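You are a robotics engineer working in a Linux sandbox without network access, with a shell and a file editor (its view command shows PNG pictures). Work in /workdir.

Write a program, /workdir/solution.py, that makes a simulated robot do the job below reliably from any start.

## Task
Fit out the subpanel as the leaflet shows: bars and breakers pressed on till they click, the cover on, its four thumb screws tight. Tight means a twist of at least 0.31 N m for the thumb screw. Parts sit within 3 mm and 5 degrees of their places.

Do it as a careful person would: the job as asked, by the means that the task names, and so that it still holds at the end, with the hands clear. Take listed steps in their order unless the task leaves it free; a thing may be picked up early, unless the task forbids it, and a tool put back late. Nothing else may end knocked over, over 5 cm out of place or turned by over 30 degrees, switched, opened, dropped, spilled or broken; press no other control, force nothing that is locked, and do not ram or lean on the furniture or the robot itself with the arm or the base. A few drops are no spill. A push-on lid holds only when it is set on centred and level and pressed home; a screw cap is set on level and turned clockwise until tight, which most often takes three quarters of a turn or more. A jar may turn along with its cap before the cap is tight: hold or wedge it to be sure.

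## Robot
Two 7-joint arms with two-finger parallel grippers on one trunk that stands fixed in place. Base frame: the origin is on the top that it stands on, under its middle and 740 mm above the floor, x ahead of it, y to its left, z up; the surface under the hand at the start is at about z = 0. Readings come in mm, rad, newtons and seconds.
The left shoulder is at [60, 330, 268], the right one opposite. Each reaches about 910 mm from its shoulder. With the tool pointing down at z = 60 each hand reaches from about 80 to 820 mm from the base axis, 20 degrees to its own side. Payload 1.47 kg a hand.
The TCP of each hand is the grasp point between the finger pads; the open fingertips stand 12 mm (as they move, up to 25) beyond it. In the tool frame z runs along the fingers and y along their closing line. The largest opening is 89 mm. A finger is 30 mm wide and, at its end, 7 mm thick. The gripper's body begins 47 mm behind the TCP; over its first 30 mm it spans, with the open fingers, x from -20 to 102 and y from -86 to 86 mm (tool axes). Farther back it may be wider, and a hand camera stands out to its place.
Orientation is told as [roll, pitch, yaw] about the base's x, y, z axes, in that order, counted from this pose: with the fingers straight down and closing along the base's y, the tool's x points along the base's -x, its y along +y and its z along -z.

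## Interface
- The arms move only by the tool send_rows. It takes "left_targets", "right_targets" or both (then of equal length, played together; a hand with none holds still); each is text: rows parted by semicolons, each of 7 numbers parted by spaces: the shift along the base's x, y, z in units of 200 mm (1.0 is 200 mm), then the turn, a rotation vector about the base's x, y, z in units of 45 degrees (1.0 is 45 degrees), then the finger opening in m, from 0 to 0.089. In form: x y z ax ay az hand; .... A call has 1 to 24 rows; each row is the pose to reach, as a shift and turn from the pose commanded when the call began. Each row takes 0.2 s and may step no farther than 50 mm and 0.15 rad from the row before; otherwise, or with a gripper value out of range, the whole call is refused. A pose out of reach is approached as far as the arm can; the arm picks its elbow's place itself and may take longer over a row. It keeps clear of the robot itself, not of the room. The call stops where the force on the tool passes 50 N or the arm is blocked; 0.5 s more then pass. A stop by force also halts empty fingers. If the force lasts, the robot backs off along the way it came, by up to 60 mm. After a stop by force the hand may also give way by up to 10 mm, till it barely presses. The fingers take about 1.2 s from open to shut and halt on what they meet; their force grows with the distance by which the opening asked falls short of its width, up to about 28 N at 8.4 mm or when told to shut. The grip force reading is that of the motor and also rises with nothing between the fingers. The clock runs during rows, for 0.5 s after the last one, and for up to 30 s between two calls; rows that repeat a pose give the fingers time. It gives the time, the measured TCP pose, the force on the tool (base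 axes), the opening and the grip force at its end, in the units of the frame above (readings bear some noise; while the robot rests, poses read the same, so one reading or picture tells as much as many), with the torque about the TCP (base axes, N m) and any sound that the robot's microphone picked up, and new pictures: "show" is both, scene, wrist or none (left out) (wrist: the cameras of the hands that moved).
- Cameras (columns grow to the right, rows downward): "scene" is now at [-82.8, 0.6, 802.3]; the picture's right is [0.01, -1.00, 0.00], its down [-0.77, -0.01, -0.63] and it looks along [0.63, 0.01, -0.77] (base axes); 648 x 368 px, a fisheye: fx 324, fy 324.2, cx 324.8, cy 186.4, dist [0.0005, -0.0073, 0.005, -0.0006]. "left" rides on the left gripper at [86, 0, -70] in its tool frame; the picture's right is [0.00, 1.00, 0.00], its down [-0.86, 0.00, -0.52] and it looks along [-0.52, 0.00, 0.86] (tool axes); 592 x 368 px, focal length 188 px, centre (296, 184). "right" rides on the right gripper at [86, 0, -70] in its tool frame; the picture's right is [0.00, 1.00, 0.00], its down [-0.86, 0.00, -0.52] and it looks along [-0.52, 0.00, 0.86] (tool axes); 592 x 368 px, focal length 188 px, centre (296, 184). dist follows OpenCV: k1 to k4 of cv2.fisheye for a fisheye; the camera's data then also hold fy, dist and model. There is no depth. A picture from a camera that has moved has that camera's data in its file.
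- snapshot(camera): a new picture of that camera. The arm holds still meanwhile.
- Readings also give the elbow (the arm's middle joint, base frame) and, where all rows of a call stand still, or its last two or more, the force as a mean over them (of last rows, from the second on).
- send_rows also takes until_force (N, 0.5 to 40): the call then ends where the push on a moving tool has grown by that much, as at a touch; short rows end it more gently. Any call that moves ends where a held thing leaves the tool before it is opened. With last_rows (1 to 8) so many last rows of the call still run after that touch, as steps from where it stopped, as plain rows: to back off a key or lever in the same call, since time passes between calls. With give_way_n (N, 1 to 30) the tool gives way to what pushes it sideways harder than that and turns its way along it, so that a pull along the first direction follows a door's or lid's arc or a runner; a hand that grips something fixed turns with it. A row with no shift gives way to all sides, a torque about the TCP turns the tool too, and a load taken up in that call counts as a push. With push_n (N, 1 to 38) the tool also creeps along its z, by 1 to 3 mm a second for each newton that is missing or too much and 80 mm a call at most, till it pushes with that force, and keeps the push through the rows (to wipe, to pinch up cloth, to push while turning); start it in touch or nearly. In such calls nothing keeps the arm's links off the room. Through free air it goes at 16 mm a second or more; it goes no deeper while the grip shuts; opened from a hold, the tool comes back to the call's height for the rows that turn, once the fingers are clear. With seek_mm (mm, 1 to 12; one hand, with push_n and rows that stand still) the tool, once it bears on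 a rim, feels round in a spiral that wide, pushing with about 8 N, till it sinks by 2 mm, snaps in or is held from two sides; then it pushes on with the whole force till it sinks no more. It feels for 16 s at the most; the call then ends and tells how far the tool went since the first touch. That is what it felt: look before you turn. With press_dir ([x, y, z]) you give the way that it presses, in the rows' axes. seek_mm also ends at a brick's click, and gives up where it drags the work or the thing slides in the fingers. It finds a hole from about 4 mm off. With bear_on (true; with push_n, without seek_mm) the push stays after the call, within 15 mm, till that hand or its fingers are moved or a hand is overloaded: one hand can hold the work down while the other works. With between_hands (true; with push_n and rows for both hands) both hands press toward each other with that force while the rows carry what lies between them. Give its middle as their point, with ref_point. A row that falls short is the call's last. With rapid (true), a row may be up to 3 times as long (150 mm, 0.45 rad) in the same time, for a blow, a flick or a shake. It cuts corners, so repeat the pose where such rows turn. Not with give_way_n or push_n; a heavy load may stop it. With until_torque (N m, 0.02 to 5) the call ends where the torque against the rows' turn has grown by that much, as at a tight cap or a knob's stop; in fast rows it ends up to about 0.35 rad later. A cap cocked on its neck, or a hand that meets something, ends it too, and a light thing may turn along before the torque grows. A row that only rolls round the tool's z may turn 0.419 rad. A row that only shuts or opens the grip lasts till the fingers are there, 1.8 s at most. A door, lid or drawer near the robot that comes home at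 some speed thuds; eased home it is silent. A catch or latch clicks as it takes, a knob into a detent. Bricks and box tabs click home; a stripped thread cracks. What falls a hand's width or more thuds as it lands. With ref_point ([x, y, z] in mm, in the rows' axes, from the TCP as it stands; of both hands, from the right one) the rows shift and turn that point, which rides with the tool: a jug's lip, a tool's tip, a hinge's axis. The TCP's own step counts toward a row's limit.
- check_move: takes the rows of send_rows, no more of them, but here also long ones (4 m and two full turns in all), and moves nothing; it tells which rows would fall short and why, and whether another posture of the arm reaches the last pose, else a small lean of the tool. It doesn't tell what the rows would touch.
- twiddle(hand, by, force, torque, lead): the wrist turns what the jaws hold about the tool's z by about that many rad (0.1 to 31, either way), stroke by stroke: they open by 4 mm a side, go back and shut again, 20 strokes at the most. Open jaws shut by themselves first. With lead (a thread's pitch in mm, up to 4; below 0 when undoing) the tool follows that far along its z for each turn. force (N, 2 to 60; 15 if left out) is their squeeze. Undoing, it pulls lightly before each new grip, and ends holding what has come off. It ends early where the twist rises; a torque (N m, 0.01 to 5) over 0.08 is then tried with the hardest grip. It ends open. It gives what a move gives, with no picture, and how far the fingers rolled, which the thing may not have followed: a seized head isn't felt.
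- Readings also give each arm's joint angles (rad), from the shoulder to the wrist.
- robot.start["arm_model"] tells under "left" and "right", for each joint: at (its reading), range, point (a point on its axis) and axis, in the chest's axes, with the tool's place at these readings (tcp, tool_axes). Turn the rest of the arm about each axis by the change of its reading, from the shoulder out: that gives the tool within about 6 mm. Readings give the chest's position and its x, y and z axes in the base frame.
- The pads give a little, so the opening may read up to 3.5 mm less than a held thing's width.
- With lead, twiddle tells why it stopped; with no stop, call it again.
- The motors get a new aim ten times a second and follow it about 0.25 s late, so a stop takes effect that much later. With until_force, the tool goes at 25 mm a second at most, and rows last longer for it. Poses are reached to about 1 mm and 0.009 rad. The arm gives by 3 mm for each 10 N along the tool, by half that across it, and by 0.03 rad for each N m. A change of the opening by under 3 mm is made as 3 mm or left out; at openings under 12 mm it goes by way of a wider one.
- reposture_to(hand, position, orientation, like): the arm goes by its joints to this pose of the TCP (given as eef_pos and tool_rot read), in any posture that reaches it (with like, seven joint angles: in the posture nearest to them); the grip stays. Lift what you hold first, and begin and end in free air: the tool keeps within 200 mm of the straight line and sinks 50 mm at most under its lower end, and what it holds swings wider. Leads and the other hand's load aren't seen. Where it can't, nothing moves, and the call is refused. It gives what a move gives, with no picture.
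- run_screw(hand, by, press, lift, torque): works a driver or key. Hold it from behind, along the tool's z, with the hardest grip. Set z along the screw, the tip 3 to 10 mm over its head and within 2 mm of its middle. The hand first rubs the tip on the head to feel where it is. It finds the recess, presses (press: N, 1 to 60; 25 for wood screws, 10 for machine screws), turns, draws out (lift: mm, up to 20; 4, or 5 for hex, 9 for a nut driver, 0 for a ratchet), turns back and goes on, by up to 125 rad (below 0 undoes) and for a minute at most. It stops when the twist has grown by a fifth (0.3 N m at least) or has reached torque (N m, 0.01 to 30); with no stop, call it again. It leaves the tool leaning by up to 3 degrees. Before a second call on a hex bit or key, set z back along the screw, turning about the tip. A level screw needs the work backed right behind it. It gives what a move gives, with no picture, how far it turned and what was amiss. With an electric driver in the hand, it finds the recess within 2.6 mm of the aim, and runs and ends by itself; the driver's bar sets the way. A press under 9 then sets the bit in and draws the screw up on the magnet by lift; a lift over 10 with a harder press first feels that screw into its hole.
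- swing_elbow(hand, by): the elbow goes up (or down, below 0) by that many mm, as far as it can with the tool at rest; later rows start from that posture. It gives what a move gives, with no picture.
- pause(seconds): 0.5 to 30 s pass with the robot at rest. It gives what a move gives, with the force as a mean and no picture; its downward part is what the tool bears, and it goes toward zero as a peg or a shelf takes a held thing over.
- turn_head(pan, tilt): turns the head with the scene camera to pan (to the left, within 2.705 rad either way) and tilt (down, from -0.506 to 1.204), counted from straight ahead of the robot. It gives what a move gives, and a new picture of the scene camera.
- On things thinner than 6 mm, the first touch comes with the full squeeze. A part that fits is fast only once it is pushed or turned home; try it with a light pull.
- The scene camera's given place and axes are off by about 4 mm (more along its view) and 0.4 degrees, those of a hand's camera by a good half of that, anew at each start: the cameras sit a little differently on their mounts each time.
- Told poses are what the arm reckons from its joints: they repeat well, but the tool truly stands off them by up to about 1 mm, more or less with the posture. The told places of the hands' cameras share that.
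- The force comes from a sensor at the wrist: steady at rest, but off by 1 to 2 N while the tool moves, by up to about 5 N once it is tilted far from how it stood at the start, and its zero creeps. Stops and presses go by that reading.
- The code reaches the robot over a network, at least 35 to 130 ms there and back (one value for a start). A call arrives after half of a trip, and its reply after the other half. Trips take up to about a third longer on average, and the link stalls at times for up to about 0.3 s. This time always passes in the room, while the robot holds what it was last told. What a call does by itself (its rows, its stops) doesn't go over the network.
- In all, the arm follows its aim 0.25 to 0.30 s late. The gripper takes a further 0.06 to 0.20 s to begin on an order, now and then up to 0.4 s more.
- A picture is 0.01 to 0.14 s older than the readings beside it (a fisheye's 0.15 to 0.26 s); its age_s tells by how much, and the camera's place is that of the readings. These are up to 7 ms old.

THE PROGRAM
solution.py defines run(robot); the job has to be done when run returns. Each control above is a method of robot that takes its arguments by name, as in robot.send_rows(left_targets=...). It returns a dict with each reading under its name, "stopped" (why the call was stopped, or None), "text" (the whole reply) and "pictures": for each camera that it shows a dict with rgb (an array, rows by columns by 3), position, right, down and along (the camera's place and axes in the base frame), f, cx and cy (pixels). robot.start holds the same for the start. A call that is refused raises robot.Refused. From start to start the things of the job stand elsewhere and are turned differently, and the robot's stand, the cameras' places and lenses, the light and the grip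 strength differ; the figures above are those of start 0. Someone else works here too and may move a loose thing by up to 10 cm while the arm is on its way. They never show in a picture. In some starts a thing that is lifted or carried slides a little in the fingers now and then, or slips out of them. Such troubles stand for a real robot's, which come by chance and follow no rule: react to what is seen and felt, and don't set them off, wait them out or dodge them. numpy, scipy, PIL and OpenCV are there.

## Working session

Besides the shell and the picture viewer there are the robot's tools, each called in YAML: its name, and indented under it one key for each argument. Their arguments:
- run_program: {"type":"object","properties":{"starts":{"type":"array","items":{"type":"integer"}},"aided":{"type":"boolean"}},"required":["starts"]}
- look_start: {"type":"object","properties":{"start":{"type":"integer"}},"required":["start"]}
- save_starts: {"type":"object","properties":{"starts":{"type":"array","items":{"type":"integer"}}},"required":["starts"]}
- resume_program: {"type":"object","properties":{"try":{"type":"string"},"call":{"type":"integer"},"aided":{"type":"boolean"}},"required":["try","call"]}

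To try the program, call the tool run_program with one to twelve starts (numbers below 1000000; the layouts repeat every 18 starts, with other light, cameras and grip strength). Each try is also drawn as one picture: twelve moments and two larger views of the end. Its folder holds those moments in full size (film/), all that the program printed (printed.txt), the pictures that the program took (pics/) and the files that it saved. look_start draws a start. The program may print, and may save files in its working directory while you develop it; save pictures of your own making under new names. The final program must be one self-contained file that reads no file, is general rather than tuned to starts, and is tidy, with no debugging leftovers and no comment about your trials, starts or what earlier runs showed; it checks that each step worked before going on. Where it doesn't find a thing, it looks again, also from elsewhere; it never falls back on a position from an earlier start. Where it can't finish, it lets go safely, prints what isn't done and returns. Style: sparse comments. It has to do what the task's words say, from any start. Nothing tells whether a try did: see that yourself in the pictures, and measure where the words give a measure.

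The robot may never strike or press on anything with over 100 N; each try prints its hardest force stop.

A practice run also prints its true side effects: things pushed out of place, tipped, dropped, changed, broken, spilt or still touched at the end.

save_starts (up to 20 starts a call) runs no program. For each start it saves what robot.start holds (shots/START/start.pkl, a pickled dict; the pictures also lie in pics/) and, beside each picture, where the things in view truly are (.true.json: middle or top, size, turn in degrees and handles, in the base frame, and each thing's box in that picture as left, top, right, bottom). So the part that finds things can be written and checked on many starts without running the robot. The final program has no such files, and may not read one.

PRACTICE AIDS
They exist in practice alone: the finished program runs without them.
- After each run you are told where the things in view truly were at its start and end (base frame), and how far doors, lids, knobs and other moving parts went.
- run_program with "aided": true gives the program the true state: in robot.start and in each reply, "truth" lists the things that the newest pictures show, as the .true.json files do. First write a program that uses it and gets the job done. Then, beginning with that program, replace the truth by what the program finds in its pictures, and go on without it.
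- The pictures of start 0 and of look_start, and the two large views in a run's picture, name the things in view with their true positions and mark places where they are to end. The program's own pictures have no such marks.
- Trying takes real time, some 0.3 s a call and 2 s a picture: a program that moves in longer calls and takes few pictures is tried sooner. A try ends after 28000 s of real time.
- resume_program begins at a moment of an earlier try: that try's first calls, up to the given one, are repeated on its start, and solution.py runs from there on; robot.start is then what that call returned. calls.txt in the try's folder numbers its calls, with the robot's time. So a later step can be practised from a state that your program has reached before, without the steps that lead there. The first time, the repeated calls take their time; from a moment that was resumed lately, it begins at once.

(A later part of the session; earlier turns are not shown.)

```bash
cd /workdir && ls src dev runs && wc -l src/*.py
```

```text
dev:
a.py
ba.py
base.py
build.sh
c1.py
c2.py
c3.py
c4.py
c5.py
c6.py
c7.py
crop.py
data.py
dbg.py
e1.py
e2.py
e3.py
g1.py
k1.py
k2.py
k3.py
k4.py
l1.py
leaf.py
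lens0.pkl
m1.py
m2.py
m3.py
meas.py
mont.py
ortho.py
p1.py
p2.py
p3.py
p4.py
p5.py
p6.py
p7.py
p8.py
s1.py
s2.py
sag.py
sub.py
t1.py
t2.py
t3.py
t4.py
t5.py
t6.py
t7.py
t8.py
t9.py
tr.sh
tri.py
truth.py
tum.py
u1.py
util.py
v1.py
v2.py
v3.py

runs:
002_start1
003_start0
004_start0
005_start0
006_start0
007_start0
008_start0
008_start1
008_start2
008_start3
008_start4
008_start5
008_start6
008_start7
008_start8
009_start10
009_start11
009_start12
009_start13
009_start14
009_start15
009_start16
009_start17
009_start7
009_start9
010_start0
011_start6
011_start9
012_start0
012_start13
012_start3
012_start6
012_start7
012_start8
013_start11
013_start7
014_start7
015_start7
016_start7
017_start11
017_start2
017_start7
017_start9
018_start2
019_start14
019_start16
019_start2
019_start3
019_start4
019_start9
020_start0
020_start1
020_start10
020_start11
020_start14
020_start16
020_start17
020_start2
020_start3
020_start5
020_start7
020_start9
021_start5

src:
a_geom.py
b_shape.py
c_models.py
d_view.py
e_find.py
f_hand.py
g_plan.py
h_job.py
  124 src/a_geom.py
  111 src/b_shape.py
  142 src/c_models.py
  204 src/d_view.py
  284 src/e_find.py
  217 src/f_hand.py
  207 src/g_plan.py
  622 src/h_job.py
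 1911 total
```

```bash
cd /workdir && cat src/a_geom.py src/b_shape.py src/c_models.py
```

```text
"""Fits out the subpanel: bars, breakers, cover and thumb screws, in the leaflet's order."""
import itertools
from contextlib import suppress
from copy import copy
from functools import cache, cached_property, partial
from typing import NamedTuple

import cv2
import numpy as np
from scipy.spatial.transform import Rotation

X, Y, Z = np.eye(3)
DEG = np.pi / 180


# ---------------------------------------------------------------- frames (4x4, mm)

def frame(at=(0, 0, 0), turn=None):
    T = np.eye(4)
    T[:3, 3] = at
    if turn is not None:
        T[:3, :3] = Rotation.from_rotvec(np.array(turn, float)).as_matrix()
    return T


def shift(x=0.0, y=0.0, z=0.0):
    return frame((x, y, z))


def spin(axis, degrees):
    return frame(turn=np.asarray(axis, float) * degrees * DEG)


def inv(T):
    out = np.eye(4)
    out[:3, :3] = T[:3, :3].T
    out[:3, 3] = -T[:3, :3].T @ T[:3, 3]
    return out


def apply(T, points):
    return np.asarray(points, float) @ T[:3, :3].T + T[:3, 3]


def unit(v):
    v = np.asarray(v, float)
    return v / np.maximum(np.linalg.norm(v, axis=-1, keepdims=True), 1e-9)


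def norm(v):
    return float(np.linalg.norm(v))


def rotvec(T):
    return Rotation.from_matrix(T[:3, :3]).as_rotvec()


def heading(v):
    return np.arctan2(v[1], v[0]) / DEG


def angle(u, v):
    return np.arccos(np.clip(unit(u) @ unit(v), -1, 1)) / DEG


def blend(u, v, radians):
    """u turned toward v, which is square to it."""
    radians = np.asarray(radians)[..., None]
    return u * np.cos(radians) + v * np.sin(radians)


def turn_about(axis, u, v):
    return np.arctan2(dot(np.cross(u, v), axis), dot(u, v))


def corner(a, b, opposite):
    """A triangle's angle between its sides a and b."""
    return np.arccos(np.clip((a ** 2 + b ** 2 - opposite ** 2) / (2 * a * b), -1, 1))


def wrap(degrees, period=360):
    return (degrees + period / 2) % period - period / 2


def about(T, point, turn):
    """T turned by the frame `turn` about a point of the room."""
    return frame(point) @ turn @ frame(-np.asarray(point, float)) @ T


def axes(at, y, z):
    T = frame(at)
    z = unit(z)
    y = unit(y - z * (y @ z))
    T[:3, :3] = np.column_stack([np.cross(y, z), y, z])
    return T


def pointing_down(at, yaw=0.0):
    return frame(at) @ spin(Z, yaw) @ spin(Y, 180)


def tip_reach(opening):
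    """How far the fingertips stand beyond the TCP."""
    return float(np.interp(opening, [0, 12, 25, 44, 60, 75, 89], [24.4, 25.2, 25.3, 23.9, 21.2, 17.3, 12.3]))


def ramp(x, low, high):
    return np.clip((x - low) / (high - low), 0, 1)


def dot(a, b):
    return (a * b).sum(-1)


def corners(low, high):
    return np.array(list(itertools.product(*zip(low, high))), float)


def surface(low, high, step):
    """Points on the faces of a block."""
    lines = [np.linspace(a, b, int(np.ceil((b - a) / step)) + 1) for a, b in zip(low, high)]
    grid = np.stack(np.meshgrid(*lines), -1).reshape(-1, 3)
    return grid[((grid == low) | (grid == high)).any(1)]


# ---------------------------------------------------------------- shapes

class Shape:
    """Convex solids and drawn lines, with points along their edges."""

    def __init__(self, step=3.0):
        self.step = step
        self.solids = []
        self.hulls = []
        self.balls = np.zeros((0, 4))
        self.rows = np.zeros((0, 17))

    def line(self, a, b, one=Z, other=Z, sharp=True, dark=(0, 0, 0), weight=1.0):
        """An edge between two faces; `dark` points to its darker side, where that is known."""
        a, b = np.array(a, float), np.array(b, float)
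        n = max(1, int(norm(b - a) / self.step + 0.37))
        points = a + (np.arange(n)[:, None] + 0.5) / n * (b - a)
        rest = np.concatenate([unit(b - a), one, other, dark, [sharp, weight]])
        self.rows = np.vstack([self.rows, np.hstack([points, np.tile(rest, (n, 1))])])

    def hole(self, x, y, z, radius, sides=12, weight=1.0, normal=Z):
        ring = np.column_stack([circle(x, y, radius / np.cos(np.pi / sides), sides), np.full(sides, z)])
        for a, b in zip(ring, np.roll(ring, -1, 0)):
            self.line(a, b, normal, normal, dark=unit([x, y, z] - (a + b) / 2), weight=weight)

    def prism(self, outline, z0, z1, smooth=False, place=np.eye(4), edges="top side foot", weight=1.0):
        outline = np.array(outline, float)
        low = apply(place, np.column_stack([outline, np.full(len(outline), z0)]))
        high = apply(place, np.column_stack([outline, np.full(len(outline), z1)]))
        up = place[:3, 2]
        sides = unit(np.cross(np.roll(low, -1, 0) - low, up))
        normals = np.vstack([sides, up, -up])
        self.solids.append((normals, (normals * np.vstack([low, high[:1], low[:1]])).sum(1)))
        self.hulls.append(np.vstack([low, high]))
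        middle = self.hulls[-1].mean(0)
        self.balls = np.vstack([self.balls, [*middle, np.linalg.norm(self.hulls[-1] - middle, axis=1).max()]])
        for i, side in enumerate(sides):
            j = (i + 1) % len(sides)
            if "top" in edges:
                self.line(high[i], high[j], side, up, weight=weight)
            if "foot" in edges:
                self.line(low[i], low[j], side, -up, weight=weight)
            if "side" in edges:
                self.line(low[j], high[j], side, sides[j], sharp=not smooth, weight=weight)

    def block(self, low, high, **more):
        (x0, y0, z0), (x1, y1, z1) = low, high
        self.prism([(x0, y0), (x1, y0), (x1, y1), (x0, y1)], z0, z1, **more)

    def rod(self, x, y, radius, z0, z1, sides=16, **more):
        self.prism(circle(x, y, radius * (1 + (np.pi / sides) ** 2 / 3), sides), z0, z1, smooth=True, **more)

    def holds(self, points, margin=0.0):
        return np.any([(points @ normals.T < offsets + margin).all(1) for normals, offsets in self.solids], 0)

    def hides(self, eye, points, margin=0.0):
        """Which points lie behind or inside a solid, seen from `eye`; all in the shape's frame."""
        hidden = np.zeros(len(points), bool)
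        far = np.linalg.norm(eye - points, axis=1)
        rays = (eye - points) / far[:, None]
        to_eye = eye - self.balls[:, :3]
        passing = (to_eye ** 2).sum(1) - (rays @ to_eye.T) ** 2 < (self.balls[:, 3] + margin) ** 2
        for k in np.flatnonzero(passing.any(0)):
            (normals, offsets), some = self.solids[k], passing[:, k]
            rate = rays[some] @ normals.T
            t = (offsets + margin - points[some] @ normals.T) / np.where(rate == 0, 1e-12, rate)
            hidden[some] |= np.where(rate < 0, t, 0).max(1).clip(0) < np.minimum(np.where(rate >= 0, t, 1e9).min(1), far[some])
        return hidden

    def seen(self, eye):
        """The edge points that show from `eye`."""
        rays = unit(eye - self.rows[:, :3])
        one, other = (rays * self.rows[:, 6:9]).sum(1), (rays * self.rows[:, 9:12]).sum(1)
        shown = (one * other < 0) | ((one > 0.05) & (other > 0.05) & (self.rows[:, 15] > 0))
        index = np.flatnonzero(shown)
        return index[~self.hides(eye, self.rows[index, :3] + 0.3 * rays[index], -0.15)]

    @cached_property
    def points(self):
        return np.vstack(self.hulls)

    @cached_property
    def skin(self):
        """Points spread evenly over the outside, their normals, and the solid that each is on."""
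        step, rows = np.ptp(self.points, axis=0).prod() ** (1 / 3) / 6.5, []
        for k, ((normals, offsets), hull) in enumerate(zip(self.solids, self.hulls)):
            low, high = hull.min(0), hull.max(0)
            for normal, offset in zip(normals, offsets):
                counts = np.where(abs(normal) > 0.99, 1, np.ceil((high - low) / step)).astype(int)
                points = low + (np.indices(counts).reshape(3, -1).T + 0.5) / counts * (high - low)
                points = points[(abs(offset - points @ normal) < step / 2) | (abs(normal).max() > 0.99)]
                points += np.outer(offset - points @ normal, normal)
                points = points[(points @ normals.T < offsets + 0.01).all(1) & ~self.holds(points + 0.5 * normal)]
                rows += [(*point, *normal, k) for point in points]
        rows = np.array(rows)
        return rows[:, :3], rows[:, 3:6], (rows[:, 6] == 2).astype(int)

    def middle(self, T):
        return apply(T, (self.points.min(0) + self.points.max(0)) / 2)


def circle(x, y, radius, sides):
    a = np.arange(sides) * 2 * np.pi / sides
    return np.column_stack([x + radius * np.cos(a), y + radius * np.sin(a)])



def resting(shape, turn):
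    """The shape turned that way and standing on z = 0."""
    return shift(z=-apply(turn, shape.points)[:, 2].min()) @ turn

# ---------------------------------------------------------------- the kit

BOARD_TOP = 18.0
BOARD_HALF = np.array([163.0, 128.0])
BOARD_HOLES = [(90.0, y) for y in (-90.0, -30.0, 30.0, 90.0)]
BOX_TOP = 55.4
BOX_HALF = np.array([100.0, 165.0])
SCREW_HOLES = [(83.0, -148.0), (-83.0, -148.0), (83.0, 148.0), (-83.0, 148.0)]
SLOT_PITCH = 25.4
SLOT_FLOOR = 12.4
BREAKER_SEAT = 14.2
BAR_SEAT = 29.6
BAR_TOP = 12.1
SCREW_REST = 51.0
BAR_PLACES = {"silver": (-72.0, 45.0), "copper": (74.0, -45.0)}
BREAKER_TOP = 55.6
SHANK = 11.0
COVER_THICK = 2.5
HANDLE = np.array([61.5, 45.5, 35.0])

# The leaflet's steps 3 to 5: colour and slot number (the double breaker spans slots 1 and 2).
BREAKER_STEPS = [("white", 7), ("white", 4), ("green", 1.5),
                 ("red", 3), ("red", 5), ("red", 9),
                 ("blue", 6), ("blue", 8), ("blue", 10)]


def dark_outline(shape, first):
    """Marks the edges from row `first` on as the outline of something dark."""
    rows = shape.rows[first:]
    rows[:, 12:15] = -unit(rows[:, 6:9] + rows[:, 9:12])
    rows[:, 15] = 0


def box_shape(rim):
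    s = Shape(4)
    for x, y in SCREW_HOLES:
        s.hole(x, y, BOX_TOP, 2.75, weight=2)
        a, b = np.sign([x, y])
        s.block(*np.sort([(69 * a, 134 * b, 4), (97 * a, 162 * b, BOX_TOP)], 0), edges="")
        if rim:
            s.line((69 * a, 134 * b, BOX_TOP), (69 * a, 160 * b, BOX_TOP))
            s.line((69 * a, 134 * b, BOX_TOP), (95 * a, 134 * b, BOX_TOP))
    for a in (1, -1):
        s.block(*np.sort([(97 * a, -162, 0), (99.7 * a, 162, BOX_TOP)], 0), edges="")
        s.block(*np.sort([(-97, 162 * a, 0), (97, 164.6 * a, BOX_TOP)], 0), edges="")
        if rim:
            s.line((99.7 * a, -160, BOX_TOP), (99.7 * a, 160, BOX_TOP), a * X, Z, sharp=False, weight=0.3)
            s.line((-95, 164.6 * a, BOX_TOP), (95, 164.6 * a, BOX_TOP), a * Y, Z, sharp=False, weight=0.3)
    first = len(s.rows)
    for (x, y), end in itertools.product(BAR_PLACES.values(), (-36, 36)):
        s.rod(x, y + end, 6.7, 4.4, BAR_SEAT)
    s.block((-40.7, -130.7, 4.4), (40.7, 130.7, SLOT_FLOOR), edges="foot", weight=0.5)
    for a in (1, -1):
        s.block(*np.sort([(38.5 * a, -130.7, SLOT_FLOOR), (40.7 * a, 130.7, 20)], 0), edges="")
        s.line((40.7 * a, -130, 20), (40.7 * a, 130, 20), a * X, Z, weight=0.5)
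        s.line((-38, 130.7 * a, SLOT_FLOOR), (38, 130.7 * a, SLOT_FLOOR), a * Y, Z, weight=0.5)
    dark_outline(s, first)
    return s


def breaker_shape(wide):
    s = Shape(2.5)
    s.block((-36.5, -10.2 - wide, 0), (36.5, 10.2 + wide, 11), edges="side foot")
    s.block((-36.6, -12.2 - wide, 11), (36.6, 12.2 + wide, 39.8), edges="top side foot")
    dark_outline(s, 0)
    s.block((-21.8, -12.2 - wide, 39.8), (21.8, 12.2 + wide, BREAKER_TOP), weight=1.5)
    first = len(s.rows)
    s.block((2.4, -5.6 - wide, BREAKER_TOP), (8.6, 5.6 + wide, 64.5), weight=1.5)
    dark_outline(s, first)
    return s


def bar_shape(holes=True):
    s = Shape(2.5)
    s.block((-5.9, -45.8, 0), (5.9, 45.8, 11.6))
    if not holes:
        return s
    for y in (-36, 36):
        s.hole(0, y, 11.6, 2.7, 8)
        s.hole(0, y, 0, 2.7, 8, normal=-Z)
    for y in np.arange(-27, 28, 9):
        first = len(s.rows)
        s.hole(0, y, 12.1, 2.95, 8, weight=0.5)
        s.rows[first:, 12:15] = 0
    return s


def screw_shape():
    s = Shape(2.5)
    s.rod(0, 0, 12.55, 15.7, 26.8, sides=24)
    s.rod(0, 0, 11.0, 26.8, 28.2, sides=24, edges="top")
    s.rod(0, 0, 5.8, 11, 15.7, edges="side foot")
    dark_outline(s, 0)
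    s.rod(0, 0, 2.5, 0, 11, sides=10, edges="side foot")
    return s


def cover_shape():
    s = Shape(6)
    for low, high in (((-100, -165), (-23, 165)), ((23, -165), (100, 165)), ((-23, -165), (23, -128)), ((-23, 128), (23, 165))):
        s.block((*low, 0), (*high, COVER_THICK), edges="")
    for x, y in ((100, 165), (23, 128)):
        ring = [(x, y, COVER_THICK), (-x, y, COVER_THICK), (-x, -y, COVER_THICK), (x, -y, COVER_THICK)]
        for i in range(4):
            s.line(ring[i - 1], ring[i], weight=3 if x == 23 and i % 2 else 1)
    first = len(s.rows)
    for x, y in SCREW_HOLES:
        s.hole(x, y, COVER_THICK, 3.1)
    s.rows[first:, 12:15] = 0
    for a in (1, -1):
        s.rod(0, 0, 4, -HANDLE[1], HANDLE[1], place=shift(a * HANDLE[0], 0, HANDLE[2]) @ spin(X, 90), edges="", sides=8)
        for b in (1, -1):
            s.rod(a * HANDLE[0], b * HANDLE[1], 4, COVER_THICK, HANDLE[2], edges="", sides=8)
    return s


def board_shape():
    s = Shape(8)
    s.block((*-BOARD_HALF, 0), (*BOARD_HALF, BOARD_TOP - 0.3), edges="top")
    for x, y in BOARD_HOLES:
        s.hole(x, y, BOARD_TOP - 0.3, 2.8, 8)
    return s


def hole_shape():
    s = Shape(1.5)
    s.hole(0, 0, BOX_TOP + COVER_THICK - SCREW_REST, 2.9)
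    return s


COVER_HOLE = hole_shape()
BOX_MARKS, BOX, COVER, BOARD, BARE_BAR = box_shape(False), box_shape(True), cover_shape(), board_shape(), bar_shape(False)
COLOURS = ("green", "red", "blue", "white")
SHAPES = {colour: breaker_shape(12.6 if colour == "green" else 0.0) for colour in COLOURS}
SHAPES |= {metal: bar_shape() for metal in BAR_PLACES} | {"screw": screw_shape()}



def stand_height(x):
    """The leaflet's stand rises toward the robot; nothing is planned under this slope."""
    return np.clip((340 - x) * 1.2, 0, 280)
```

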